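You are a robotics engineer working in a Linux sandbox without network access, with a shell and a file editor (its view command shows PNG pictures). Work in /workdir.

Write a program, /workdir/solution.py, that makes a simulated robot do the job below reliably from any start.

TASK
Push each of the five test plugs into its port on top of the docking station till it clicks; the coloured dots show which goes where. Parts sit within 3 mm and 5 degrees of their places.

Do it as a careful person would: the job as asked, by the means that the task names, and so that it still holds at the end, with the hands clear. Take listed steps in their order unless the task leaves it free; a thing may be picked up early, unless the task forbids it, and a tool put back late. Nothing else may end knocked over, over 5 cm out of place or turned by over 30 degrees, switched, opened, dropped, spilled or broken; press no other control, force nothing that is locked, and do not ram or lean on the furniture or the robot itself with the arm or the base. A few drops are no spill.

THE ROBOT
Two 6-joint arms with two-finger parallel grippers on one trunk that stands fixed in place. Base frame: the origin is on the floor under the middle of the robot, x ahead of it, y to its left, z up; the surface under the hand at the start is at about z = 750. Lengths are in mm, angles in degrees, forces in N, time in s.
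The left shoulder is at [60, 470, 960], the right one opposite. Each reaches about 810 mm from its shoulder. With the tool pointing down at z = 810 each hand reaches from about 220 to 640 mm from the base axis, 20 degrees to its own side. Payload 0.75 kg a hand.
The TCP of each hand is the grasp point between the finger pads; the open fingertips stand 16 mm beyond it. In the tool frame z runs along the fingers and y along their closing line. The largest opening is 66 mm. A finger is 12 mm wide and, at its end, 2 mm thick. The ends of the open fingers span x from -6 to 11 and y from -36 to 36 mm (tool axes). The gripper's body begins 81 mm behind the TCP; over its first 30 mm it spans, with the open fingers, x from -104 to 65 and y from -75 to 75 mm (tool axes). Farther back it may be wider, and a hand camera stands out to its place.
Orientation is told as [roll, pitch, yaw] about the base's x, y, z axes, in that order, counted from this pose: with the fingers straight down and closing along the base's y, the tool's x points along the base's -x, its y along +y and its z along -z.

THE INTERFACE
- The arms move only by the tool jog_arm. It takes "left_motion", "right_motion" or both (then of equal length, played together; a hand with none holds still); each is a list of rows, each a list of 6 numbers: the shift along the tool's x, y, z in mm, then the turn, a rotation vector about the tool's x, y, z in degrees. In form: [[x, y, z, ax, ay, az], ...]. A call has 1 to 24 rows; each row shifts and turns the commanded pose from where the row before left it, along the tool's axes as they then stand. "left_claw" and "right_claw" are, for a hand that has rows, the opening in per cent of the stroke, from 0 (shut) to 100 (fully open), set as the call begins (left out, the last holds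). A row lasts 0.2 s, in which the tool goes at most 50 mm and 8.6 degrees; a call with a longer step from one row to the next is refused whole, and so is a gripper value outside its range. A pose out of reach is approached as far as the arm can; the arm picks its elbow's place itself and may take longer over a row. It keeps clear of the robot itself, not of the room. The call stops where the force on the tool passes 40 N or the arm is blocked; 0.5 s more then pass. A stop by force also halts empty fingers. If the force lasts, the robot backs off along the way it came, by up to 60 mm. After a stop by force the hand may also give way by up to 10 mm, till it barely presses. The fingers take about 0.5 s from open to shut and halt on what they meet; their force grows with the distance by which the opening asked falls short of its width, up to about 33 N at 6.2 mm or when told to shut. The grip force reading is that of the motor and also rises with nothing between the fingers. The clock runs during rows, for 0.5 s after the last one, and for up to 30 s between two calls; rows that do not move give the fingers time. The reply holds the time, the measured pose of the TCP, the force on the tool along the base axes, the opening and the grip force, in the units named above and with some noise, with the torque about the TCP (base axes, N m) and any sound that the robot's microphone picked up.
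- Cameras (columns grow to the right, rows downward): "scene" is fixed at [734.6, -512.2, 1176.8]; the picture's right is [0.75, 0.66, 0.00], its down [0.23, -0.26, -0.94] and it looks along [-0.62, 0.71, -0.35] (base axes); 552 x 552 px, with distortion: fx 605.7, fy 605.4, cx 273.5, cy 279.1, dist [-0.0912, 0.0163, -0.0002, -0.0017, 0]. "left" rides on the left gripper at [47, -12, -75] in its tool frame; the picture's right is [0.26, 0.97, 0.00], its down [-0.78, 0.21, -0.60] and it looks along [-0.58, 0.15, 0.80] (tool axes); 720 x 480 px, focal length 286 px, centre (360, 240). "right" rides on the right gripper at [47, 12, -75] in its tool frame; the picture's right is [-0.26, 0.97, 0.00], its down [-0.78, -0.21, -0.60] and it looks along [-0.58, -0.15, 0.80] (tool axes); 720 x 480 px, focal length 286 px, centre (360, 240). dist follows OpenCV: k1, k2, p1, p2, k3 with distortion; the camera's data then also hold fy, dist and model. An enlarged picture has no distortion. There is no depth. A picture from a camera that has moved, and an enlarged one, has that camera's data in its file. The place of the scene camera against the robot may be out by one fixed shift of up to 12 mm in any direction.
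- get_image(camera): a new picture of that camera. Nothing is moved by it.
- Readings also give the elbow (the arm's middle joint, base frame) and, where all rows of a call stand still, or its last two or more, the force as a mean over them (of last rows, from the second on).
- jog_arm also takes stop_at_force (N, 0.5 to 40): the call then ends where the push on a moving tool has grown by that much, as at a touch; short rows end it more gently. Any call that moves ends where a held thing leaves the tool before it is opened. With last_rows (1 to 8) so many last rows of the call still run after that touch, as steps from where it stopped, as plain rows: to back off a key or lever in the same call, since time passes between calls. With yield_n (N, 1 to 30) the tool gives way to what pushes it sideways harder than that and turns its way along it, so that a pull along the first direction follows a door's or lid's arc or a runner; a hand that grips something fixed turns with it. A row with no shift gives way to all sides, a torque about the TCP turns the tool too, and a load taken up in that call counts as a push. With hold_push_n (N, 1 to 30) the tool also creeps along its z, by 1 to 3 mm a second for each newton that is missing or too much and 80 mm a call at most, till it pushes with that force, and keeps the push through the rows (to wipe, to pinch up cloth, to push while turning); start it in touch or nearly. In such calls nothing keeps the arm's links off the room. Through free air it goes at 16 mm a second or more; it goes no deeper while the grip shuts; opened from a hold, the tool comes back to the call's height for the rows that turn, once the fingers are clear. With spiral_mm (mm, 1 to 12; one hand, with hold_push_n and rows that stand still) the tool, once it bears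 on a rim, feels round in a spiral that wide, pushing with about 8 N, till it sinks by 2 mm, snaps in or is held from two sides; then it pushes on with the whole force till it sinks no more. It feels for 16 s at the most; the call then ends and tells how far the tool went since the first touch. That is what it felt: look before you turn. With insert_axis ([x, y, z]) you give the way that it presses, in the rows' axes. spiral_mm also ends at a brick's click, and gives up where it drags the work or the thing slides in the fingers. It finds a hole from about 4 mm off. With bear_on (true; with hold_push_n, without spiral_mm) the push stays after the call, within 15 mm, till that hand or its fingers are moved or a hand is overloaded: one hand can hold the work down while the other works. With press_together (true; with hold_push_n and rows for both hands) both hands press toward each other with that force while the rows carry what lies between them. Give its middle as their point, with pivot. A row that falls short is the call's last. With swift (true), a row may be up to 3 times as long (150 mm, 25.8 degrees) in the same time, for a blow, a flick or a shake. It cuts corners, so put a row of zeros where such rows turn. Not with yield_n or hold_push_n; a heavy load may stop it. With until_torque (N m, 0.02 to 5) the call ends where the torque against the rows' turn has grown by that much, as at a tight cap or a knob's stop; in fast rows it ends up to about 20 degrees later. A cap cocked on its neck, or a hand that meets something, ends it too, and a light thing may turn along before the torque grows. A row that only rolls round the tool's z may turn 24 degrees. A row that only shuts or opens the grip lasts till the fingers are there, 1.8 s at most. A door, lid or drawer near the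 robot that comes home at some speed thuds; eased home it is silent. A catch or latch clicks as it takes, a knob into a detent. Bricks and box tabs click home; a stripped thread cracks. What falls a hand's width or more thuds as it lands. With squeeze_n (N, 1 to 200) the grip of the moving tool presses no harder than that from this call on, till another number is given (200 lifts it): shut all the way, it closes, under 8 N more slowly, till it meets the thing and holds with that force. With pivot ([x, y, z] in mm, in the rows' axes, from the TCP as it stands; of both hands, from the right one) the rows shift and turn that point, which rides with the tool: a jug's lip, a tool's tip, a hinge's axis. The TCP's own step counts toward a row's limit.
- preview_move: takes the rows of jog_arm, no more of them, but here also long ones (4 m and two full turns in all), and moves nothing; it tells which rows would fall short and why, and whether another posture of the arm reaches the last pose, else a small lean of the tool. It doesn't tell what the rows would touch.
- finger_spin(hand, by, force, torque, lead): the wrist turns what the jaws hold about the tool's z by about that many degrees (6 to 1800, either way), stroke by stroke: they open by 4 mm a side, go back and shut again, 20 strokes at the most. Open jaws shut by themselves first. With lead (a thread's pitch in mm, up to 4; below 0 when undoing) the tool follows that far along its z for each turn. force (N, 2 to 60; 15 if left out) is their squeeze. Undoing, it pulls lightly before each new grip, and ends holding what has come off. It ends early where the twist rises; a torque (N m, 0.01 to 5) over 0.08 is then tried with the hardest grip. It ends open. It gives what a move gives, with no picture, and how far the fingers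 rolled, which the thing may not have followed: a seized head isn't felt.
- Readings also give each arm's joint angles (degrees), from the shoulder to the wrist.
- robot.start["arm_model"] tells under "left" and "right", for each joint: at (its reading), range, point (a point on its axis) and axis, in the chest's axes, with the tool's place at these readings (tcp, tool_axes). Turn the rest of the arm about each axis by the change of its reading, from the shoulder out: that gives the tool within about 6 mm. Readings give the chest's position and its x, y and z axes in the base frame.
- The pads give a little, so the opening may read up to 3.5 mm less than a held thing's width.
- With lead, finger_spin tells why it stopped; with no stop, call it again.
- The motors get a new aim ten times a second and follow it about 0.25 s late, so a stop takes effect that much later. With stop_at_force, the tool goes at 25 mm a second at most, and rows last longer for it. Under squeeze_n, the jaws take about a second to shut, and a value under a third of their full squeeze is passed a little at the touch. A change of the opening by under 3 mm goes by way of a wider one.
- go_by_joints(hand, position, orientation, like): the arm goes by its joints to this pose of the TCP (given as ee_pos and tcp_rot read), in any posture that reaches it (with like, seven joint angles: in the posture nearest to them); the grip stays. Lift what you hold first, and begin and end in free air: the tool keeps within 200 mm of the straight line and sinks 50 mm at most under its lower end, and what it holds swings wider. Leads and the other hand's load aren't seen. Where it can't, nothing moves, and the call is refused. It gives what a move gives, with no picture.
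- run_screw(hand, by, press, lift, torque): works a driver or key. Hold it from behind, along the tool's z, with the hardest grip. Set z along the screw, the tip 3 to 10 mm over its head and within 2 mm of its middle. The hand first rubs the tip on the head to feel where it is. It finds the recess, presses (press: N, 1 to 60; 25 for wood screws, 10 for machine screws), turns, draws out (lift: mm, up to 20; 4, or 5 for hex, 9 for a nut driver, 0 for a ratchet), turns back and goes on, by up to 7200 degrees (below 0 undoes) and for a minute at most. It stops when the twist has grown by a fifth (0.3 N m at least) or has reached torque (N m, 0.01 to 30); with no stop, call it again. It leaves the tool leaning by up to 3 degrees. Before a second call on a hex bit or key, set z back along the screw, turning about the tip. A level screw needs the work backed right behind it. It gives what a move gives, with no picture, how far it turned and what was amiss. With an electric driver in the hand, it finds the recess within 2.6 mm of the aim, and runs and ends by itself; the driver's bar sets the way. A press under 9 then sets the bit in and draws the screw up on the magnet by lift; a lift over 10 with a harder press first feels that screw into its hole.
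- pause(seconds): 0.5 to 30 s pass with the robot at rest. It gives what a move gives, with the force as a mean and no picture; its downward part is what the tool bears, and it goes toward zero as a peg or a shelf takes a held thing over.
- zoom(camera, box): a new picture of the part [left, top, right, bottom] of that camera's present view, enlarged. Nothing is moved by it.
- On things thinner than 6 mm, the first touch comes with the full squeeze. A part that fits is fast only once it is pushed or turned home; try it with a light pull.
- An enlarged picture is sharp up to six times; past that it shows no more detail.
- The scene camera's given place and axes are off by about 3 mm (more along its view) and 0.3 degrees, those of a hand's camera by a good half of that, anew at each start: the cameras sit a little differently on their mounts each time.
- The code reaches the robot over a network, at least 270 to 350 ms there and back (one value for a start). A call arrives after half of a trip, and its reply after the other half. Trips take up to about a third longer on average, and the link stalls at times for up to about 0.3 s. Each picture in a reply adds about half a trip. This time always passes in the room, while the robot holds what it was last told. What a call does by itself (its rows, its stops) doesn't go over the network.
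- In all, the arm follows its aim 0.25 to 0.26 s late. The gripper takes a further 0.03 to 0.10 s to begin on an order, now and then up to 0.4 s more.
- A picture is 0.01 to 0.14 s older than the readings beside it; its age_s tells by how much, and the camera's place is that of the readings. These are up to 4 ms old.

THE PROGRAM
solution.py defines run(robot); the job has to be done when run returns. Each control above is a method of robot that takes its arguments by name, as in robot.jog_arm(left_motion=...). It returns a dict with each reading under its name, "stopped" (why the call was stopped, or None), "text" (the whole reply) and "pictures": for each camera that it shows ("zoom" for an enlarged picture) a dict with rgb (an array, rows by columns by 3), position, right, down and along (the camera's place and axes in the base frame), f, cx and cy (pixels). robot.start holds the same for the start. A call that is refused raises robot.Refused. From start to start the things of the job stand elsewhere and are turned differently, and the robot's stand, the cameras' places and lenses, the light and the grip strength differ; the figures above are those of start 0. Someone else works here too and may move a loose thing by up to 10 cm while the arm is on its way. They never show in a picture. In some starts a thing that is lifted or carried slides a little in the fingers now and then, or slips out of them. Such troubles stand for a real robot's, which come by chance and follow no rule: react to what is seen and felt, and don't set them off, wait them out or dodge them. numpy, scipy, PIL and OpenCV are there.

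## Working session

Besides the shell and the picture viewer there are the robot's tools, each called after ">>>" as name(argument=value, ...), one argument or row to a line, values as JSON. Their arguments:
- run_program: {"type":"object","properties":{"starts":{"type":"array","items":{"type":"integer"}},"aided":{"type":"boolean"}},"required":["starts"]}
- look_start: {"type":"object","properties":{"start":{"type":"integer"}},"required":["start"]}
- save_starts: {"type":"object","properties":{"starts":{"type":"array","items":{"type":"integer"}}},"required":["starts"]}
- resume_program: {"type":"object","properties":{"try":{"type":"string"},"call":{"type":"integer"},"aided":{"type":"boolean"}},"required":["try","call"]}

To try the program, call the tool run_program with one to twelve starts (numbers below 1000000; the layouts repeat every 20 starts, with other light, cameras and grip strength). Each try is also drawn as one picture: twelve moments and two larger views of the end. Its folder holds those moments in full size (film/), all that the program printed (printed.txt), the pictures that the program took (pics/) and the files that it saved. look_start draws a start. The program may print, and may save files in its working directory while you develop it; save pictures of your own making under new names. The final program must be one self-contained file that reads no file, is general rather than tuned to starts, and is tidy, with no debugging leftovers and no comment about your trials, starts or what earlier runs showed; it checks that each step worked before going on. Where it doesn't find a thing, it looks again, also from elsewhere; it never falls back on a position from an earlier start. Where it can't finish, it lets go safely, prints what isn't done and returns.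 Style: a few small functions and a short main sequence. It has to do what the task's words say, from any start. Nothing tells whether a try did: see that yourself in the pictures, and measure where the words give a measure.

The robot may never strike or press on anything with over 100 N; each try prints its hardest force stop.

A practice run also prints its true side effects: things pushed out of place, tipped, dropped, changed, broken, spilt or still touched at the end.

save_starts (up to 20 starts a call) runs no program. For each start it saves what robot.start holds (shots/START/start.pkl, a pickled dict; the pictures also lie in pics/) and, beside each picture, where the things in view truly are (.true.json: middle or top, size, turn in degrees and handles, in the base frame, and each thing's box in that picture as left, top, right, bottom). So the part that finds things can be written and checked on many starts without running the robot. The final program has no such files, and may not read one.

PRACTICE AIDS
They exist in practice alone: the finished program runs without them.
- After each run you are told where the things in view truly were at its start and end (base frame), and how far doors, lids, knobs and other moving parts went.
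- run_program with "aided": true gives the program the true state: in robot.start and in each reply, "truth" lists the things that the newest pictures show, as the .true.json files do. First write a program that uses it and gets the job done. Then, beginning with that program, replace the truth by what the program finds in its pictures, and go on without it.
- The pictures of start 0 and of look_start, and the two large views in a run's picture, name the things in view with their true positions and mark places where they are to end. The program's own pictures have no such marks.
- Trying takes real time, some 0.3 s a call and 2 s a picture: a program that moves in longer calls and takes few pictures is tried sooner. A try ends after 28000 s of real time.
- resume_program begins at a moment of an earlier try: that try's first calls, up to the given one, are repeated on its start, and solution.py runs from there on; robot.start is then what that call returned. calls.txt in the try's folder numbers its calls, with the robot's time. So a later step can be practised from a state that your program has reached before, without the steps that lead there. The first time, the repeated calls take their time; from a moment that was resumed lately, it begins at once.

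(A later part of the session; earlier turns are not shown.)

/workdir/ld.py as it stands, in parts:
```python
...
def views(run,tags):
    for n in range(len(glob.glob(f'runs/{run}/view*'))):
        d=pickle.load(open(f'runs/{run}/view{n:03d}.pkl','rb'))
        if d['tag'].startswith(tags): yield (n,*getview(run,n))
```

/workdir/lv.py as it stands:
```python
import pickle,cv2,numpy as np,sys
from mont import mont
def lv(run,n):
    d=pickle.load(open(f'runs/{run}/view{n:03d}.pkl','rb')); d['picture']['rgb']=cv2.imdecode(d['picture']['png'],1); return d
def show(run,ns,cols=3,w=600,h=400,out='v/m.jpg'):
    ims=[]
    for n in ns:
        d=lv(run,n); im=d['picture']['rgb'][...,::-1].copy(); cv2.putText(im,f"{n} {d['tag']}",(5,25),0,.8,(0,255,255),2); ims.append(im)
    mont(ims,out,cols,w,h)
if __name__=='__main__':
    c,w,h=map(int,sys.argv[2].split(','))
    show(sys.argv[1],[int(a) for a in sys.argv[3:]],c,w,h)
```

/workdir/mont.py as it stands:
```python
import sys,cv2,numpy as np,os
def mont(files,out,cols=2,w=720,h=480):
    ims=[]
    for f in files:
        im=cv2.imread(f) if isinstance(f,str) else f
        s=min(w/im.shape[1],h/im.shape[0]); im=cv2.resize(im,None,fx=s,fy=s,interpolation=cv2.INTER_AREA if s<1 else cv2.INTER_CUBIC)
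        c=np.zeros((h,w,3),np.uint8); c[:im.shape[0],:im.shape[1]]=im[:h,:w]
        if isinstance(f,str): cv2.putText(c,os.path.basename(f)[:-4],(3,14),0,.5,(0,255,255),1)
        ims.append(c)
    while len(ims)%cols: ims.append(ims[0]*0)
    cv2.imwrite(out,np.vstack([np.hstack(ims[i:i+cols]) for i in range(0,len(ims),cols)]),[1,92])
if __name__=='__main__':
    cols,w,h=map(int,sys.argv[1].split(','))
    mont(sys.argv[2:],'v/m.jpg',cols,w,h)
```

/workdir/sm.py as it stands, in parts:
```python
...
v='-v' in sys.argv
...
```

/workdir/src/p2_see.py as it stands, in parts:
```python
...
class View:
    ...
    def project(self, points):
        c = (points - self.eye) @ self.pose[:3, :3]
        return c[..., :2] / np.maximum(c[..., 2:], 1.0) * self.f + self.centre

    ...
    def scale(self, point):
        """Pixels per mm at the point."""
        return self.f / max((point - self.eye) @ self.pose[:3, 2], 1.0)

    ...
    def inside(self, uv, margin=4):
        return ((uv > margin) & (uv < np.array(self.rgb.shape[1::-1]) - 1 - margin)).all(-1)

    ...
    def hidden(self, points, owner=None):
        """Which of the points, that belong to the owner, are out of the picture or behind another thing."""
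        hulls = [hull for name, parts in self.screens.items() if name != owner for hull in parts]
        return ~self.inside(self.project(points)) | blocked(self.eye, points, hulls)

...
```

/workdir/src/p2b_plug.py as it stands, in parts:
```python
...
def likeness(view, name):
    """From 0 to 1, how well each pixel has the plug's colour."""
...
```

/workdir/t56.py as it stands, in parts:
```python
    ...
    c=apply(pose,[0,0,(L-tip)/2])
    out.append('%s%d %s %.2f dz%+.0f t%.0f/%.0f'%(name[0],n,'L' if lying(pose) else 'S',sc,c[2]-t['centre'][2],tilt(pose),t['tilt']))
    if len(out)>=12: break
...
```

>>> run_program(
  starts=[1047,1048,1049,2041,2043,3052,3055,4056,5051,6066],
  aided=true,
)

```text
start 1047: the program ran to its end; ended at 822 s after 375 calls; force stops 0; side effects: none; picture: runs/020_start1047/film.png
truly, at the start (base frame, mm): red usb test plug middle [447.0, 129.0, 784.0], turned 0.0 degrees; yellow video test plug middle [394.0, 183.0, 768.0], turned -167.0 degrees; green network test plug middle [392.0, 67.0, 771.0], turned -168.0 degrees; blue charging test plug middle [367.0, 128.0, 783.0], turned 0.0 degrees; white audio test plug middle [289.0, -36.0, 755.0], turned -106.0 degrees; docking station middle [410.0, -95.0, 797.0], turned -90.0 degrees; test plug rack middle [407.0, 128.0, 761.0], turned 0.0 degrees; kitchen scale tare button middle [634.0, -190.0, 769.0], slid to -0.0 (shut 0.0, open 2.0)
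truly, at the end (base frame, mm): red usb test plug middle [410.0, -5.0, 849.0], turned -90.0 degrees; yellow video test plug middle [410.0, -50.0, 846.0], turned -90.0 degrees; green network test plug middle [410.0, -94.0, 845.0], turned 90.0 degrees; blue charging test plug middle [410.0, -137.0, 847.0], turned -90.0 degrees; white audio test plug middle [410.0, -181.0, 843.0], turned 98.0 degrees; test plug rack middle [407.0, 129.0, 761.0], turned 0.0 degrees; docking station middle [410.0, -93.0, 797.0], turned -90.0 degrees; laptop bottom cover middle [660.0, 443.0, 752.0], turned -95.0 degrees; kitchen scale tare button middle [634.0, -190.0, 769.0], slid to -0.0 (shut 0.0, open 2.0)
truly, parts that move: kitchen scale tare button slides from 0 (shut) to 2 (open) mm: -0 at the start, -0 to -0 on the way, -0 at the end; fume fan switch slides from 0 (shut) to 12 (open) mm: 0 at the start, 0 to 0 on the way, 0 at the end
All five plugs clicked home.

start 1048: the program ran to its end; ended at 777 s after 357 calls; force stops 0; side effects: none; picture: runs/020_start1048/film.png
truly, at the start (base frame, mm): red usb test plug middle [499.0, 121.0, 784.0], turned 2.0 degrees; yellow video test plug middle [524.0, 176.0, 768.0], turned 144.0 degrees; green network test plug middle [340.0, 178.0, 771.0], turned -33.0 degrees; blue charging test plug middle [419.0, 119.0, 783.0], turned 2.0 degrees; white audio test plug middle [324.0, -5.0, 755.0], turned 176.0 degrees; test plug rack middle [459.0, 120.0, 761.0], turned 2.0 degrees; docking station middle [410.0, -95.0, 797.0], turned -90.0 degrees; microfibre cloth middle [663.0, 138.0, 753.0]
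truly, at the end (base frame, mm): red usb test plug middle [410.0, -9.0, 849.0], turned -90.0 degrees; yellow video test plug middle [410.0, -53.0, 846.0], turned 90.0 degrees; green network test plug middle [410.0, -97.0, 845.0], turned -90.0 degrees; blue charging test plug middle [410.0, -141.0, 847.0], turned -90.0 degrees; white audio test plug middle [410.0, -185.0, 843.0], turned 89.0 degrees; docking station middle [410.0, -97.0, 797.0], turned -90.0 degrees; test plug rack middle [459.0, 114.0, 761.0], turned 1.0 degrees; laptop bottom cover middle [660.0, 443.0, 752.0], turned -95.0 degrees
truly, parts that move: kitchen scale tare button slides from 0 (shut) to 2 (open) mm: -0 at the start, -0 to -0 on the way, -0 at the end; fume fan rotor turns from 0 (shut) to 360 (open) degrees: -0 at the start, -0 to -0 on the way, -0 at the end; fume fan switch slides from 0 (shut) to 12 (open) mm: 0 at the start, 0 to 0 on the way, 0 at the end
The yellow plug: it lies otherwise than it seemed.
All five plugs clicked home.

start 1049: the program ran to its end; ended at 751 s after 343 calls; force stops 0; side effects: none; picture: runs/020_start1049/film.png
truly, at the start (base frame, mm): red usb test plug middle [442.0, 34.0, 784.0], turned -8.0 degrees; yellow video test plug middle [455.0, 116.0, 768.0], turned 176.0 degrees; green network test plug middle [274.0, -28.0, 771.0], turned 74.0 degrees; blue charging test plug middle [363.0, 46.0, 783.0], turned -8.0 degrees; white audio test plug middle [304.0, 106.0, 755.0], turned -81.0 degrees; docking station middle [360.0, -145.0, 797.0], turned -90.0 degrees; test plug rack middle [403.0, 40.0, 761.0], turned -8.0 degrees; kitchen scale tare button middle [584.0, -240.0, 769.0], slid to -0.0 (shut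 0.0, open 2.0); microfibre cloth middle [613.0, 88.0, 753.0]; laptop bottom cover middle [610.0, 393.0, 752.0], turned -95.0 degrees; kitchen scale middle [670.0, -185.0, 759.0], turned -90.0 degrees
truly, at the end (base frame, mm): red usb test plug middle [360.0, -58.0, 849.0], turned -90.0 degrees; yellow video test plug middle [360.0, -102.0, 846.0], turned 91.0 degrees; green network test plug middle [360.0, -146.0, 845.0], turned 88.0 degrees; blue charging test plug middle [360.0, -190.0, 847.0], turned 90.0 degrees; white audio test plug middle [360.0, -234.0, 843.0], turned 69.0 degrees; docking station middle [360.0, -146.0, 797.0], turned -90.0 degrees; laptop bottom cover middle [610.0, 393.0, 752.0], turned -95.0 degrees; kitchen scale tare button middle [584.0, -240.0, 769.0], slid to -0.0 (shut 0.0, open 2.0); test plug rack middle [403.0, 42.0, 761.0], turned -8.0 degrees
truly, parts that move: kitchen scale tare button slides from 0 (shut) to 2 (open) mm: -0 at the start, -0 to -0 on the way, -0 at the end; fume fan switch slides from 0 (shut) to 12 (open) mm: 0 at the start, 0 to 0 on the way, 0 at the end; fume fan rotor turns from 0 (shut) to 360 (open) degrees: -0 at the start, -0 to -0 on the way, -0 at the end
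All five plugs clicked home.

start 2041: the program ran to its end; ended at 728 s after 351 calls; force stops 0; side effects: none; picture: runs/020_start2041/film.png
truly, at the start (base frame, mm): red usb test plug middle [407.0, 55.0, 784.0], turned 0.0 degrees; yellow video test plug middle [244.0, 56.0, 768.0], turned -32.0 degrees; green network test plug middle [461.0, -41.0, 771.0], turned -79.0 degrees; blue charging test plug middle [327.0, 55.0, 783.0], turned 0.0 degrees; white audio test plug middle [466.0, -112.0, 755.0], turned -63.0 degrees; test plug rack middle [367.0, 55.0, 761.0], turned 0.0 degrees; docking station middle [360.0, -145.0, 797.0], turned -90.0 degrees; microfibre cloth middle [613.0, 88.0, 753.0]; kitchen scale tare button middle [584.0, -240.0, 769.0], slid to -0.0 (shut 0.0, open 2.0)
truly, at the end (base frame, mm): red usb test plug middle [360.0, -57.0, 849.0], turned -90.0 degrees; yellow video test plug middle [360.0, -102.0, 846.0], turned -90.0 degrees; green network test plug middle [360.0, -145.0, 845.0], turned -89.0 degrees; blue charging test plug middle [359.0, -190.0, 847.0], turned 90.0 degrees; white audio test plug middle [359.0, -233.0, 843.0], turned 48.0 degrees; docking station middle [360.0, -145.0, 797.0], turned -90.0 degrees; laptop bottom cover middle [610.0, 393.0, 752.0], turned -95.0 degrees; kitchen scale tare button middle [584.0, -240.0, 769.0], slid to -0.0 (shut 0.0, open 2.0); test plug rack middle [367.0, 56.0, 761.0], turned 0.0 degrees
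truly, parts that move: kitchen scale tare button slides from 0 (shut) to 2 (open) mm: -0 at the start, -0 to -0 on the way, -0 at the end; cables drawer slides from 0 (shut) to 380 (open) mm: 0 at the start, 0 to 0 on the way, 0 at the end; fume fan switch slides from 0 (shut) to 12 (open) mm: 0 at the start, 0 to 0 on the way, 0 at the end; fume fan rotor turns from 0 (shut) to 360 (open) degrees: -0 at the start, -0 to -0 on the way, -0 at the end
All five plugs clicked home.

start 2043: the program ran to its end; ended at 861 s after 405 calls; force stops 0; side effects: none; picture: runs/020_start2043/film.png
truly, at the start (base frame, mm): red usb test plug middle [440.0, 28.0, 784.0], turned -6.0 degrees; yellow video test plug middle [369.0, 74.0, 758.0], turned 175.0 degrees; green network test plug middle [412.0, 136.0, 771.0], turned -101.0 degrees; blue charging test plug middle [360.0, 37.0, 783.0], turned -6.0 degrees; white audio test plug middle [261.0, -16.0, 755.0], turned 43.0 degrees; docking station middle [360.0, -145.0, 797.0], turned -90.0 degrees; test plug rack middle [400.0, 32.0, 761.0], turned -6.0 degrees; microfibre cloth middle [613.0, 88.0, 753.0]; laptop bottom cover middle [610.0, 393.0, 752.0], turned -95.0 degrees
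truly, at the end (base frame, mm): red usb test plug middle [359.0, -55.0, 848.0], turned -90.0 degrees; yellow video test plug middle [360.0, -100.0, 846.0], turned -89.0 degrees; green network test plug middle [360.0, -143.0, 845.0], turned -89.0 degrees; blue charging test plug middle [360.0, -188.0, 847.0], turned 90.0 degrees; white audio test plug middle [360.0, -231.0, 843.0], turned 104.0 degrees; docking station middle [360.0, -143.0, 797.0], turned -90.0 degrees; laptop bottom cover middle [610.0, 393.0, 752.0], turned -95.0 degrees; kitchen scale tare button middle [584.0, -240.0, 769.0], slid to -0.0 (shut 0.0, open 2.0)
truly, parts that move: kitchen scale tare button slides from 0 (shut) to 2 (open) mm: -0 at the start, -0 to -0 on the way, -0 at the end; fume fan switch slides from 0 (shut) to 12 (open) mm: 0 at the start, 0 to 0 on the way, 0 at the end; fume fan rotor turns from 0 (shut) to 360 (open) degrees: -0 at the start, -0 to -0 on the way, -0 at the end
The yellow plug: it did not show where it had been.
All five plugs clicked home.

start 3052: the program ran to its end; ended at 1287 s after 567 calls; force stops 0; side effects: none; picture: runs/020_start3052/film.png
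truly, at the start (base frame, mm): red usb test plug middle [479.0, 27.0, 784.0], turned 6.0 degrees; yellow video test plug middle [330.0, 55.0, 760.0], turned 3.0 degrees; green network test plug middle [476.0, 109.0, 771.0], turned 30.0 degrees; blue charging test plug middle [399.0, 19.0, 783.0], turned 6.0 degrees; white audio test plug middle [284.0, -129.0, 755.0], turned 116.0 degrees; docking station middle [410.0, -195.0, 797.0], turned -90.0 degrees; test plug rack middle [439.0, 23.0, 761.0], turned 6.0 degrees; kitchen scale tare button middle [634.0, -290.0, 769.0], slid to -0.0 (shut 0.0, open 2.0); microfibre cloth middle [663.0, 38.0, 753.0]; kitchen scale middle [720.0, -235.0, 759.0], turned -90.0 degrees
truly, at the end (base frame, mm): red usb test plug middle [410.0, -108.0, 849.0], turned -90.0 degrees; yellow video test plug middle [410.0, -152.0, 846.0], turned -91.0 degrees; green network test plug middle [410.0, -196.0, 845.0], turned -89.0 degrees; blue charging test plug middle [410.0, -240.0, 847.0], turned 90.0 degrees; white audio test plug middle [409.0, -284.0, 843.0], turned 162.0 degrees; docking station middle [410.0, -196.0, 797.0], turned -90.0 degrees; kitchen scale tare button middle [634.0, -290.0, 769.0], slid to -0.0 (shut 0.0, open 2.0); laptop bottom cover middle [660.0, 343.0, 752.0], turned -95.0 degrees
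truly, parts that move: kitchen scale tare button slides from 0 (shut) to 2 (open) mm: -0 at the start, -0 to -0 on the way, -0 at the end; fume fan switch slides from 0 (shut) to 12 (open) mm: 0 at the start, 0 to 0 on the way, 0 at the end
All five plugs clicked home.

start 3055: the program ran to its end; ended at 789 s after 380 calls; force stops 0; side effects: none; picture: runs/020_start3055/film.png
truly, at the start (base frame, mm): red usb test plug middle [407.0, 5.0, 784.0], turned 0.0 degrees; yellow video test plug middle [361.0, -33.0, 768.0], turned 40.0 degrees; green network test plug middle [283.0, -49.0, 771.0], turned -68.0 degrees; blue charging test plug middle [327.0, 5.0, 783.0], turned 0.0 degrees; white audio test plug middle [477.0, 5.0, 755.0], turned 172.0 degrees; docking station middle [360.0, -195.0, 797.0], turned -90.0 degrees; test plug rack middle [367.0, 5.0, 761.0], turned 0.0 degrees; kitchen scale tare button middle [584.0, -290.0, 769.0], slid to -0.0 (shut 0.0, open 2.0)
truly, at the end (base frame, mm): red usb test plug middle [360.0, -108.0, 849.0], turned 91.0 degrees; yellow video test plug middle [360.0, -152.0, 846.0], turned 90.0 degrees; green network test plug middle [360.0, -196.0, 845.0], turned -90.0 degrees; blue charging test plug middle [360.0, -240.0, 847.0], turned 91.0 degrees; white audio test plug middle [359.0, -284.0, 843.0], turned 136.0 degrees; docking station middle [360.0, -196.0, 797.0], turned -90.0 degrees; kitchen scale tare button middle [584.0, -290.0, 769.0], slid to -0.0 (shut 0.0, open 2.0); laptop bottom cover middle [610.0, 343.0, 752.0], turned -95.0 degrees
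truly, parts that move: kitchen scale tare button slides from 0 (shut) to 2 (open) mm: -0 at the start, -0 to -0 on the way, -0 at the end; fume fan switch slides from 0 (shut) to 12 (open) mm: 0 at the start, 0 to 0 on the way, 0 at the end; fume fan rotor turns from 0 (shut) to 360 (open) degrees: -0 at the start, -0 to -0 on the way, -0 at the end
All five plugs clicked home.

start 4056: the program ran to its end; ended at 799 s after 376 calls; force stops 0; side effects: none; picture: runs/020_start4056/film.png
truly, at the start (base frame, mm): red usb test plug middle [490.0, 112.0, 784.0], turned 2.0 degrees; yellow video test plug middle [557.0, 41.0, 768.0], turned -72.0 degrees; green network test plug middle [564.0, 210.0, 771.0], turned 161.0 degrees; blue charging test plug middle [410.0, 109.0, 783.0], turned 2.0 degrees; white audio test plug middle [565.0, -43.0, 755.0], turned 97.0 degrees; docking station middle [460.0, -95.0, 797.0], turned -90.0 degrees; test plug rack middle [450.0, 111.0, 761.0], turned 2.0 degrees; kitchen scale tare button middle [684.0, -190.0, 769.0], slid to -0.0 (shut 0.0, open 2.0)
truly, at the end (base frame, mm): red usb test plug middle [460.0, -7.0, 849.0], turned -91.0 degrees; yellow video test plug middle [460.0, -51.0, 846.0], turned -89.0 degrees; green network test plug middle [460.0, -95.0, 845.0], turned 91.0 degrees; blue charging test plug middle [460.0, -139.0, 847.0], turned 91.0 degrees; white audio test plug middle [460.0, -183.0, 843.0], turned 91.0 degrees; docking station middle [460.0, -95.0, 797.0], turned -90.0 degrees; test plug rack middle [449.0, 110.0, 761.0], turned 2.0 degrees
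truly, parts that move: kitchen scale tare button slides from 0 (shut) to 2 (open) mm: -0 at the start, -0 to -0 on the way, -0 at the end; fume fan switch slides from 0 (shut) to 12 (open) mm: 0 at the start, 0 to 0 on the way, 0 at the end; fume fan rotor turns from 0 (shut) to 360 (open) degrees: -0 at the start, -0 to -0 on the way, -0 at the end
All five plugs clicked home.

start 5051: the program ran to its end; ended at 822 s after 390 calls; force stops 0; side effects: none; picture: runs/020_start5051/film.png
truly, at the start (base frame, mm): red usb test plug middle [534.0, 83.0, 784.0], turned -5.0 degrees; yellow video test plug middle [346.0, 92.0, 768.0], turned -82.0 degrees; green network test plug middle [439.0, 180.0, 771.0], turned -134.0 degrees; blue charging test plug middle [455.0, 90.0, 783.0], turned -5.0 degrees; white audio test plug middle [533.0, 199.0, 755.0], turned -89.0 degrees; docking station middle [460.0, -95.0, 797.0], turned -90.0 degrees; test plug rack middle [494.0, 86.0, 761.0], turned -5.0 degrees
truly, at the end (base frame, mm): red usb test plug middle [460.0, -9.0, 850.0], turned -90.0 degrees; yellow video test plug middle [460.0, -53.0, 846.0], turned -90.0 degrees; green network test plug middle [460.0, -97.0, 845.0], turned 90.0 degrees; blue charging test plug middle [460.0, -141.0, 847.0], turned 90.0 degrees; white audio test plug middle [460.0, -185.0, 843.0], turned 38.0 degrees; docking station middle [460.0, -97.0, 797.0], turned -90.0 degrees; test plug rack middle [494.0, 87.0, 761.0], turned -5.0 degrees
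truly, parts that move: kitchen scale tare button slides from 0 (shut) to 2 (open) mm: -0 at the start, -0 to -0 on the way, -0 at the end; tools drawer slides from 0 (shut) to 380 (open) mm: 0 at the start, 0 to 0 on the way, 0 at the end; cables drawer slides from 0 (shut) to 380 (open) mm: 0 at the start, 0 to 0 on the way, 0 at the end; fume fan switch slides from 0 (shut) to 12 (open) mm: 0 at the start, 0 to 0 on the way, 0 at the end; fume fan rotor turns from 0 (shut) to 360 (open) degrees: -0 at the start, -0 to -0 on the way, -0 at the end
All five plugs clicked home.

start 6066: the program ran to its end; ended at 721 s after 347 calls; force stops 0; side effects: none; picture: runs/020_start6066/film.png
truly, at the start (base frame, mm): red usb test plug middle [435.0, 42.0, 784.0], turned 2.0 degrees; yellow video test plug middle [496.0, -76.0, 768.0], turned -125.0 degrees; green network test plug middle [446.0, -21.0, 771.0], turned -14.0 degrees; blue charging test plug middle [355.0, 39.0, 783.0], turned 2.0 degrees; white audio test plug middle [528.0, -125.0, 755.0], turned 155.0 degrees; test plug rack middle [395.0, 41.0, 761.0], turned 2.0 degrees; docking station middle [410.0, -195.0, 797.0], turned -90.0 degrees
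truly, at the end (base frame, mm): red usb test plug middle [410.0, -107.0, 849.0], turned -93.0 degrees; yellow video test plug middle [410.0, -151.0, 846.0], turned -90.0 degrees; green network test plug middle [410.0, -195.0, 845.0], turned -90.0 degrees; blue charging test plug middle [410.0, -239.0, 847.0], turned -90.0 degrees; white audio test plug middle [410.0, -283.0, 843.0], turned 141.0 degrees; docking station middle [410.0, -195.0, 797.0], turned -90.0 degrees; kitchen scale tare button middle [634.0, -290.0, 769.0], slid to -0.0 (shut 0.0, open 2.0); laptop bottom cover middle [660.0, 343.0, 752.0], turned -95.0 degrees; test plug rack middle [395.0, 41.0, 761.0], turned 2.0 degrees
truly, parts that move: kitchen scale tare button slides from 0 (shut) to 2 (open) mm: -0 at the start, -0 to -0 on the way, -0 at the end; fume fan switch slides from 0 (shut) to 12 (open) mm: 0 at the start, 0 to 0 on the way, 0 at the end; fume fan rotor turns from 0 (shut) to 360 (open) degrees: -0 at the start, -0 to -0 on the way, -0 at the end
All five plugs clicked home.
```

```bash
cd /workdir; cat > s.sh <<'E'
#!/bin/bash
cd /workdir; python3 sm.py "$@" | sed -E 's/ port[0-9]+\(v[0-9]+ [012]\)//g; s/ (las|hig|dow):0\.[7-9][0-9]( |$)/ /g; s/ (las|hig):0\.[7-9][0-9]( |$)/ /g; s/ <-?[0-9],-?[0-9],8[56][0-9] t[0-3]>//g; s/ !err\[-?[0-2],-?[0-2],-?[7-9]\]//g; s/ [bgrwy]:0\.[7-9][0-9]\/2\(v[0-9]+ t[012] z-?[01]\) <-?[01],-?[01],84[0-9] t[012]>/ ok/g; s/ FELT -T \[[-0-9,]*\] pre1?:0\.[6-9][0-9] <-?[01],-?[01],84[0-9] t[012]>/ IN/g'
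E
chmod +x s.sh; ./s.sh $(ls runs | grep ^020)
```

```text
##### 020_start1047 All five plugs clicked home.
fing75 fing78 far yellow(v11 0.72) far white(v14 0.37) far white(v15 0.32) far white(v16 0.26) far white(v18 0.29) far white(v19 0.19) far white(v20 0.34) far white(v22 0.20) far white(v23 0.27) far white(v24 0.21) far white(v26 0.39) far white(v27 0.25) far white(v28 0.24) far white(v30 0.61) far white(v31 0.35) far white(v32 0.31) far white(v33 0.39) far white(v35 0.37) far white(v36 0.16) far white(v39 0.31) far white(v40 0.15) far white(v41 0.14) far white(v42 0.55) far white(v43 0.24) far white(v45 0.20) cost 6.7 6 
179.0 GREEN l c5 lean45 z836 str548: near(v47 1.07) d5°3mm bet:0.41(v48 3°0mm) hel:0.65(v49 1°4mm) IN 
298.9 BLUE l c6 lean45 z836 str582: near(v59 1.19) d2°3mm bet:0.54(v60 4°3mm) hel:0.45(v61 0°2mm) !err[3,-3,11] las1:0.93 IN PUSH14 T [-2,0,-5] pre:0.64(v72 2°1mm) <-1,0,847 t3> !err[1,-1,11] 
420.4 YELLOW l c0 lean30 z836 str551: near(v73 1.23) d3°2mm port122(v78 4) IN 
494.8 WHITE r c9 lean90 z756 str534: near(v83 1.22) d0°3mm 
568.0 WHITE r c4 lean50 z836 str383: near(v87 1.15) d6°5mm hig:0.86(v92 5°0mm) IN 
675.6 RED l c0 lean20 z836 str546: near(v99 1.04) d4°1mm IN 
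790.9 INSPECT ok ok ok ok ok END 821.9
##### 020_start1048 All five plugs clicked home.
fing61 fing68 cost 18.82 6 
88.7 GREEN r c4 lean45 z836 str438: near(v18 1.34) d1°7mm hel:0.71(v20 0°4mm) hig:0.76(v23 1°5mm) IN 
165.9 BLUE l c7 lean50 z836 str582: near(v28 1.14) d4°9mm hel:0.53(v30 0°3mm) port45(v31 7) port126(v33 9) port124(v35 8) port124(v37 7) FELT -T [1,-1,-5] port106(v39 8) pre:0.82 <0,0,848 t1> !err[1,-1,11] 
283.3 WHITE l c13 lean90 z756 str453: near(v40 1.12) d0°9mm off[-4,2,3] 
355.1 WHITE r c5 lean50 z836 str397: near(v44 1.15) d0°2mm port27(v47 6) IN 
437.9 YELLOW l c2 lean30 z836 str563: near(v54 1.17) d1°12mm **FAILED The yellow plug it lies otherwise than it seemed** 
455.0 YELLOW l c6 lean30 z836 str563: near(v55 1.12) d0°0mm bet:0.61(v56 4°1mm) hel:0.80(v57 1°4mm) port72(v58 4) port124(v60 5) port124(v62 5) FELT -T [0,0,-9] port104(v64 5) pre:0.79 <0,0,846 t2> 
535.9 RED l c0 lean20 z836 str556: near(v65 1.22) d1°8mm port73(v70 4) port67(v72 4) port65(v74 4) port74(v76 4) FELT -T [1,0,-8] port56(v78 4) pre1:0.84 <0,0,849 t2> 
673.0 INSPECT b:0.79/2(v81 t3 z3) <0,0,848 t2> ok port61(v85 4) ok ok port92(v89 4) ok 
705.9 thumb blue b:0.93/2(v91 t3 z2) <0,0,848 t2> THUMB12 F 
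749.3 INSPECT ok ok port59(v98 4) ok ok ok END 777.0
##### 020_start1049 All five plugs clicked home.
fing79 fing81 cost 5.58 6 
85.9 GREEN r c1 lean-0 z836 str450: near(v18 1.06) d2°3mm hel:0.54(v20 1°2mm) las:0.63(v27 1°1mm) IN 
211.9 BLUE r c2 lean20 z836 str370: near(v32 1.17) d1°2mm IN 
338.9 WHITE l c11 lean90 z756 str393: near(v46 1.21) d0°2mm off[0,-4,0] 
404.4 WHITE r c6 lean50 z836 str312: near(v50 1.21) d1°5mm IN PUSH14 T [0,0,-15] pre:0.90 <0,0,843 t1> 
509.6 RED l c0 lean20 z836 str558: near(v62 1.18) d1°2mm IN 
596.9 YELLOW l c1 lean30 z836 str563: near(v72 1.03) d1°2mm bet:0.60(v73 1°0mm) hel:0.59(v74 0°1mm) IN 
719.5 INSPECT ok ok ok ok ok END 751.1
##### 020_start2041 All five plugs clicked home.
fing67 fing77 !err[4,1,6] far white(v13 0.21) far white(v14 0.30) far white(v15 0.45) cost 2.02 6 
90.9 GREEN r c1 lean30 z836 str385: near(v21 1.21) d2°3mm bet:0.74(v22 5°1mm) FELT -T [0,-1,-13] pre:0.77 <-1,-1,845 t3> 
215.1 YELLOW r c1 lean20 z836 str437: near(v35 1.07) d0°3mm IN 
313.3 BLUE r c2 lean20 z836 str386: near(v47 1.23) d0°2mm hel:0.57(v49 1°1mm) IN 
438.4 RED l c0 lean20 z836 str554: near(v61 1.21) d0°1mm IN 
517.8 WHITE r c11 lean-100 z756 str525: near(v71 1.24) d0°3mm 
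577.3 WHITE r c4 lean50 z836 str316: near(v75 1.17) d0°2mm IN 
695.7 INSPECT ok ok ok ok ok END 727.6
##### 020_start2043 All five plugs clicked home.
fing77 fing66 cost 3.33 6 
84.7 GREEN l c2 lean45 z836 str563: near(v18 1.19) d0°2mm IN 
175.5 WHITE r c13 lean90 z756 str490: near(v28 1.22) d0°0mm dow:0.64(v31 0°1mm) 
241.8 WHITE r c4 lean50 z836 str274: near(v32 1.16) d5°2mm hig:0.81(v38 7°1mm) FELT -T [0,0,-15] pre:0.76 <-1,-1,843 t3> 
339.2 YELLOW l c9 lean130 z760 str478: near(v43 0.55) **FAILED The yellow plug it did not show where it had been** 
381.4 YELLOW l c10 lean90 z756 str387: near(v46 1.29) d0°3mm off[2,-2,1] 
442.8 YELLOW r c6 lean50 z836 str392: near(v50 1.01) d1°3mm !err[1,3,9] off[4,0,-2] IN 
568.2 BLUE r c2 lean20 z836 str375: near(v62 1.22) d0°1mm IN 
691.7 RED l c0 lean20 z836 str560: near(v76 1.17) d3°0mm hel:0.62(v78 0°2mm) IN 
831.1 INSPECT ok ok ok ok ok END 861.2
##### 020_start3052 All five plugs clicked home.
fing64 fing78 far white(v14 0.45) far white(v15 0.48) far white(v16 0.37) far white(v18 0.42) far white(v19 0.31) far white(v20 0.28) !err[3,3,-6] far white(v22 0.23) far white(v23 0.56) far white(v24 0.15) far white(v26 0.15) far white(v27 0.28) far white(v28 0.15) !err[-2,-3,6] far white(v30 0.51) far white(v31 0.25) far white(v32 0.33) far white(v33 0.50) far white(v34 0.41) far white(v35 0.41) far white(v37 0.24) far white(v38 0.37) far white(v39 0.28) far white(v40 0.26) far white(v42 0.11) far white(v44 0.23) far white(v45 0.21) far white(v46 0.21) far white(v48 0.56) far white(v49 0.34) far white(v50 0.35) far white(v51 0.13) far white(v52 0.41) far white(v54 0.40) far white(v55 0.22) far white(v56 0.40) far white(v57 0.18) far white(v58 0.28) far white(v60 0.43) far white(v61 0.43) far white(v62 0.36) far white(v63 0.25) far white(v64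 0.31) far white(v65 0.44) far white(v67 0.38) far white(v68 0.23) far white(v69 0.31) far white(v70 0.24) far white(v71 0.14) far white(v72 0.20) cost 4.03 6 
256.4 GREEN l c3 lean20 z763 str525: near(v73 1.10) d4°3mm bet:0.60(v74 3°1mm) hel:0.60(v75 0°1mm) dow:0.69 
327.3 GREEN r c0 lean20 z836 str405: near(v77 1.27) d1°2mm hel:0.64(v79 1°1mm) IN 
411.4 YELLOW l c8 lean90 z760 str481: near(v87 1.46) d0°2mm 
471.4 YELLOW r c5 lean50 z836 str388: near(v91 1.49) d1°3mm IN 
593.8 RED l c4 lean38 z836 str569: near(v103 1.01) d1°3mm bet:0.69(v104 5°0mm) hel:0.62(v105 1°2mm) !err[-2,3,-8] IN 
683.5 BLUE r c1 lean30 z836 str383: near(v113 1.21) d1°2mm off[0,1,2] IN 
795.7 INSPECT ok ok ok ok far white(v133 0.47) far white(v134 0.38) far white(v135 0.21) far white(v136 0.52) far white(v137 0.44) far white(v138 0.38) far white(v140 0.40) far white(v141 0.32) far white(v142 0.22) far white(v143 0.50) far white(v144 0.42) far white(v145 0.41) far white(v147 0.72) far white(v149 0.37) far white(v150 0.31) far white(v151 0.06) far white(v152 0.33) far white(v153 0.26) far white(v154 0.36) far white(v156 0.23) far white(v157 0.38) far white(v158 0.20) far white(v159 0.24) far white(v160 0.31) far white(v162 0.41) far white(v163 0.34) far white(v164 0.23) far white(v165 0.40) far white(v166 0.52) far white(v167 0.41) far white(v169 0.45) far white(v170 0.31) far white(v171 0.20) far white(v172 0.50) far white(v173 0.47) far white(v174 0.14) far white(v176 0.18) far white(v177 0.25) far white(v178 0.39) far white(v179 0.28) far white(v180 0.46) far white(v181 0.22) !err[-2,1,10] far white(v183 0.43) far white(v184 0.31) far white(v185 0.42) far white(v186 0.24) far white(v187 0.41) far white(v188 0.28) !err[2,1,-10] far white(v190 0.54) far white(v191 0.45) far white(v192 0.17) far white(v193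 0.23) far white(v194 0.21) far white(v195 0.36) far white(v197 0.63) 
1034.5 WHITE r c8 lean-90 z756 str524: near(v198 0.93) d0°2mm 
1099.2 WHITE r c4 lean50 z836 str275: near(v202 1.18) d1°3mm off[0,-3,2] FELT -T [0,0,-14] pre:0.76 <-2,-1,844 t5> PUSH14 T [0,0,-15] pre:0.75 <-1,0,843 t1> 
1258.3 INSPECT ok ok ok ok ok END 1287.1
##### 020_start3055 All five plugs clicked home.
fing84 fing75 far white(v14 0.44) cost 4.93 6 
89.3 GREEN r c0 lean10 z836 str438: near(v19 1.21) d2°2mm bet:0.63(v20 6°3mm) hel:0.71(v21 1°5mm) FELT -T [1,-2,-13] pre:0.80 <-1,-1,845 t3> PUSH14 T [1,-2,-14] pre:0.78 <0,-1,844 t1> 
217.8 YELLOW r c4 lean10 z836 str425: near(v35 1.20) d1°3mm hel:0.58(v37 0°1mm) IN 
330.1 BLUE r c0 lean10 z836 str367: near(v49 1.21) d0°2mm IN !err[3,0,-7] 
437.2 RED r c0 lean30 z836 str403: near(v63 1.10) d0°3mm IN 
541.4 WHITE l c19 lean110 z756 str463: near(v75 0.77) d0°5mm bet:0.64(v76 0°1mm) off[2,3,1] 
618.2 WHITE r c6 lean55 z836 str248: near(v79 1.20) d0°1mm IN 
758.5 INSPECT ok port113(v93 4) ok port65(v95 4) ok ok port96(v99 4) ok END 788.4
##### 020_start4056 All five plugs clicked home.
fing82 fing73 far white(v14 0.29) far white(v15 0.50) far white(v16 0.34) cost 3.98 6 
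93.5 BLUE l c11 lean-45 z757 str505: near(v21 1.17) d1°2mm dow:0.36(v24 0°1mm) 
166.5 BLUE r c5 lean50 z836 str440: near(v25 1.40) d0°4mm off[-2,1,2] hel:0.54(v27 0°2mm) IN 
286.9 WHITE r c45 lean110 z756 str432: near(v39 1.27) d1°2mm 
346.3 WHITE r c7 lean50 z836 str377: near(v43 1.13) d5°3mm hig:0.85(v49 4°1mm) FELT -T [-1,0,-16] pre:0.81 <-1,0,843 t3> 
438.3 GREEN l c3 lean20 z763 str528: near(v54 1.22) d1°3mm hel:0.62(v56 0°0mm) 
490.9 GREEN r c0 lean20 z836 str510: near(v58 1.28) d1°2mm bet:0.82(v59 4°1mm) IN 
564.3 RED l c0 lean30 z836 str556: near(v68 1.10) d0°1mm IN 
666.6 YELLOW l c4 lean38 z836 str567: near(v80 1.24) d0°3mm bet:0.57(v81 4°1mm) hel:0.63(v82 1°1mm) IN 
770.7 INSPECT ok ok ok ok ok END 798.8
##### 020_start5051 All five plugs clicked home.
fing67 fing64 cost 5.11 6 
88.5 YELLOW l c3 lean38 z836 str561: near(v18 1.23) d1°2mm IN 
210.2 GREEN l c5 lean45 z836 str580: near(v32 1.18) d4°3mm bet:0.59(v33 2°1mm) hel:0.55(v34 1°1mm) FELT -T [-1,-4,-13] pre1:0.85(v43 4°3mm) <-1,0,845 t3> 
326.3 WHITE l c15 lean-45 z756 str564: near(v44 1.21) d0°2mm 
384.4 WHITE r c4 lean50 z836 str452: !err[3,-2,-7] near(v48 1.22) d0°4mm off[1,4,2] IN 
482.0 BLUE l c19 lean-45 z757 str560: near(v58 1.17) d1°4mm dow:0.39(v61 0°2mm) 
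548.9 BLUE r c7 lean55 z836 str431: near(v62 1.38) d1°5mm off[-3,2,1] hel:0.64(v64 0°2mm) IN 
661.5 RED l c1 lean30 z836 str552: near(v72 1.22) d2°1mm bet:0.65(v73 5°1mm) FELT -T [-1,0,-8] pre1:0.88 
794.5 INSPECT ok ok r:0.96/2(v92 t1 z1) ok ok END 821.7
##### 020_start6066 All five plugs clicked home.
fing79 fing74 far yellow(v11 0.50) far white(v14 0.39) far white(v15 0.28) far white(v16 0.43) cost 1.37 6 
101.4 YELLOW r c5 lean-10 z836 str458: near(v22 1.18) d0°2mm hel:0.62(v24 1°2mm) IN 
217.7 BLUE r c0 lean20 z836 str375: near(v34 1.29) d2°1mm FELT -T [-1,0,-7] pre:0.84 <-1,0,847 t4> 
296.6 GREEN r c2 lean20 z836 str499: near(v44 1.22) d1°3mm hel:0.56(v46 0°2mm) IN 
425.0 WHITE r c12 lean100 z756 str533: near(v58 1.22) d0°5mm 
487.0 WHITE r c4 lean50 z836 str274: near(v62 1.15) d5°2mm hig:0.87(v67 6°2mm) IN 
570.6 RED l c2 lean45 z836 str557: near(v72 1.13) d1°4mm bet:0.63(v73 4°1mm) hel:0.56(v74 1°1mm) IN 
692.9 INSPECT ok ok ok ok ok END 721.2
```

```bash
cd /workdir; cat > t61.py <<'E'
exec(open('ld.py').read())
import sys
run=sys.argv[1]; P=np.array(eval(sys.argv[2]),float); ims=[]
for n,d,v in views(run,('scan',)):
    uv=v.project(P)
    if v.inside(uv):
        hid=v.hidden(P[None])[0]
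        x,y=uv.astype(int); im=cv2.copyMakeBorder(v.rgb[...,::-1],50,50,50,50,cv2.BORDER_CONSTANT)[y:y+100,x:x+100]
        lk=cv2.copyMakeBorder((likeness(v,'white')*255).astype(np.uint8),50,50,50,50,cv2.BORDER_CONSTANT)[y:y+100,x:x+100]
        im=cv2.resize(np.hstack([im,cv2.cvtColor(lk,cv2.COLOR_GRAY2BGR)]),None,fx=2,fy=2)
        cv2.putText(im,'%d %s %.2f'%(n,'H' if hid else '',v.scale(P)),(3,15),0,.5,(0,255,255),1); ims.append(im)
    if len(ims)>=int(sys.argv[3]): break
mont(ims,'v/m.jpg',3,400,200)
E
python3 t61.py 020_start3052 "284,-129,755.5" 9; grep -E "places white" runs/020_start3052/dbg.txt | head -12 | cut -c1-330
```

```text
  58.6    places white [(0.76, array([ 290., -122.,  756.])), (0.64, array([467.,  12., 756.])), (0.49, array([266., -53., 756.])), (0.46, array([ 375., -269.,  756.])), (0.64, array([406.,   5., 756.])), (0.41, array([ 377., -113.,  756.])), (0.31, array([265.,  21., 756.])), (0.54, array([438.,   8., 756.])), (0.37, array([ 36
  76.0    places white [(0.39, array([ 446., -249.,  756.])), (0.49, array([ 445., -113.,  764.])), (0.65, array([468.,  10., 756.])), (0.5, array([ 446., -258.,  756.])), (0.69, array([406.,   3., 756.])), (0.29, array([622., 275., 756.])), (0.35, array([ 448., -144.,  756.])), (0.56, array([442.,   8., 756.])), (0.32, array([ 
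  96.0    places white [(0.63, array([ 347., -371.,  756.])), (0.47, array([ 372., -361.,  756.])), (0.34, array([562., 203., 756.])), (0.47, array([ 375., -267.,  764.])), (0.39, array([ 438., -360.,  756.])), (0.45, array([ 527., -359.,  756.])), (0.47, array([ 440., -269.,  756.])), (0.71, array([466.,  11., 756.])), (0.7, ar
 107.1    places white [(0.48, array([ 645., -206.,  756.])), (0.41, array([ 403., -360.,  756.])), (0.33, array([ 292., -362.,  756.])), (0.46, array([ 645., -258.,  756.])), (0.5, array([ 377., -113.,  756.])), (0.5, array([ 369., -266.,  764.])), (0.68, array([405.,   4., 756.])), (0.49, array([264., -79., 756.])), (0.31, arr
 126.5    places white [(0.48, array([ 445., -113.,  764.])), (0.37, array([ 445., -220.,  756.])), (0.64, array([468.,  10., 756.])), (0.36, array([ 448., -144.,  756.])), (0.65, array([406.,   3., 756.])), (0.29, array([622., 275., 756.])), (0.57, array([443.,   7., 756.])), (0.57, array([427.,   5., 756.]))]
 126.5    places white [(0.53, array([ 426., -134.,  857.])), (0.51, array([426., -66., 857.])), (0.42, array([429., -97., 841.]))]
 144.5    places white [(0.42, array([263., 102., 756.])), (0.31, array([263., 155., 756.])), (0.45, array([ 375., -111.,  756.])), (0.41, array([ 368., -148.,  756.]))]
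 144.5    places white [(0.46, array([376., -58., 841.])), (0.3, array([375., -83., 841.]))]
 158.7    places white [(0.48, array([ 639., -211.,  756.])), (0.31, array([470.,  15., 756.]))]
 158.7    places white []
 174.6    places white [(0.44, array([ 459., -361.,  756.])), (0.45, array([ 534., -360.,  756.])), (0.34, array([ 578., -361.,  756.])), (0.46, array([ 635., -256.,  756.])), (0.19, array([ 648., -360.,  756.])), (0.43, array([ 636., -204.,  756.])), (0.32, array([ 634., -284.,  764.]))]
 174.6    places white []
```

View /workdir/v/m.jpg

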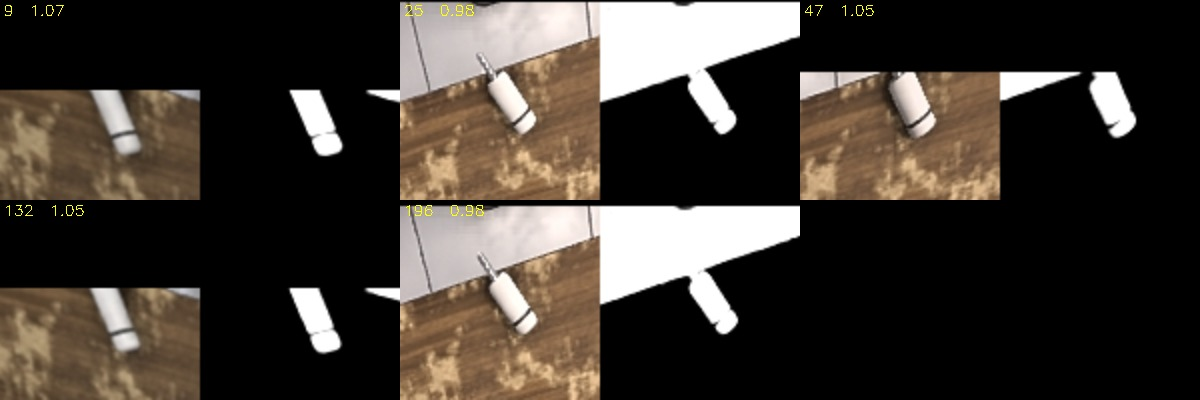

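```bash
cd /workdir; cat t53.py; python3 t53.py 020_start3052:14 020_start3052:26 020_start3052:48 020_start3052:197 020_start3052:198 020_start1047:30 020_start1047:42 020_start1047:46; grep -E "find white|view 46" runs/020_start1047/dbg.txt | cut -c1-150 | sed -n '13p;23,28p'
```

```text
exec(open('ld.py').read())
import sys
ims=[]
def trace(*a): print(*a)
for a in sys.argv[1:]:
    run,n=a.split(':'); n=int(n)
    d,v=getview(run,n); nm=d['tag'].split()[1]
    p=v.at_height(np.array([360.,240]),756)
    known=(d.get('plugs') or {}).get(nm)
    if known is not None: p=body_middle(nm,known)
    sc,pose=find_plug(v,nm,p,750,20,known)
    if pose is None: ims.append(v.rgb[...,::-1]); continue
    e=plug_edges(v,nm,pose,.5,False); print('  marks',markings(v,nm,pose))
    ims.append(draw(v,nm,pose,e,im=draw(v,nm,pose,crop=False)))
mont(ims,'v/m.jpg',4,450,450)
   find white 0.3030684684684684 [ 281.91 -125.84  755.74] [ 0.89  0.45 -0.  ] [0.3  0.29 0.21 0.19 0.16]
  marks -0.16000000000000003
   find white 0.06965579526890635 [381.26   1.15 753.96] [0.99 0.11 0.  ] [ 0.07 -0.05 -0.06 -0.09 -0.17]
  marks -0.16461362621869696
   find white 0.459637608227354 [ 279.43 -127.78  755.75] [ 0.89  0.45 -0.  ] [0.46 0.45 0.32 0.3  0.29]
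  marks -0.02676567046117055
   find white 0.632530160988929 [ 273.14 -130.92  756.1 ] [0.89 0.45 0.  ] [0.63 0.63 0.53 0.53 0.46]
  marks -0.11016144206450618
   refit white 0.9007633587786259 1 [ 0.04 -0.08 -0.02 -0.11 -0.01 -0.31]
   refit white 0.9393939393939394 1 [ 1.87 -2.34 -0.38  1.13  0.42  1.45]
   refit white 0.9007633587786259 1 [ 0.05 -0.09 -0.06  2.16  0.38 -0.54]
   refit white 0.916030534351145 1 [ 1.88 -2.55 -0.42  3.37  0.78  1.03]
   find white 0.9337545638646855 [ 275.32 -130.53  755.57] [0.89 0.45 0.  ] [0.93 0.93 0.82 0.82 0.82]
  marks -0.11160879491394052
   find white 0.4558278053772429 [446.69 107.84 777.61] [ 0.01 -0.03 -1.  ] [ 0.46  0.22  0.13 -0.03 -0.03]
  marks 0.09898074655371347
   find white 0.0 False False []
   find white 0.3258280701754385 [272.04 -33.35 755.72] [ 0.96 -0.28  0.  ] [0.33 0.16 0.16 0.13 0.11]
  marks -0.16000000000000003
 123.7    find white 0.61 [447.25 107.68 777.04] [ 0.01 -0.03 -1.  ] [ 0.61  0.22  0.18 -0.04 -0.04]
 162.0    find white 0.24 [ 451.32 -240.07  841.94] [-1.   -0.01  0.  ] [0.24 0.12 0.11 0.1  0.09]
 179.0    find white 0.2 [388.69 107.14 754.41] [-1.   -0.08 -0.  ] [ 0.2  -0.07 -0.07 -0.11 -0.11]
 179.0    [view 46 right f=1437]
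 179.0    find white 1.05 [293.37 -39.23 755.06] [-0.96  0.28  0.  ] [1.05 0.89 0.4  0.35 0.23]
 520.9    find white 1.22 [292.85 -36.56 754.48] [-0.96  0.28  0.  ] [1.22 1.22 1.22 1.13 1.13]
 578.6    find white 1.15 [ 510.09 -167.26  756.55] [ 0.02 -1.    0.09] [1.15 1.13 1.13 1.12 1.11]
```

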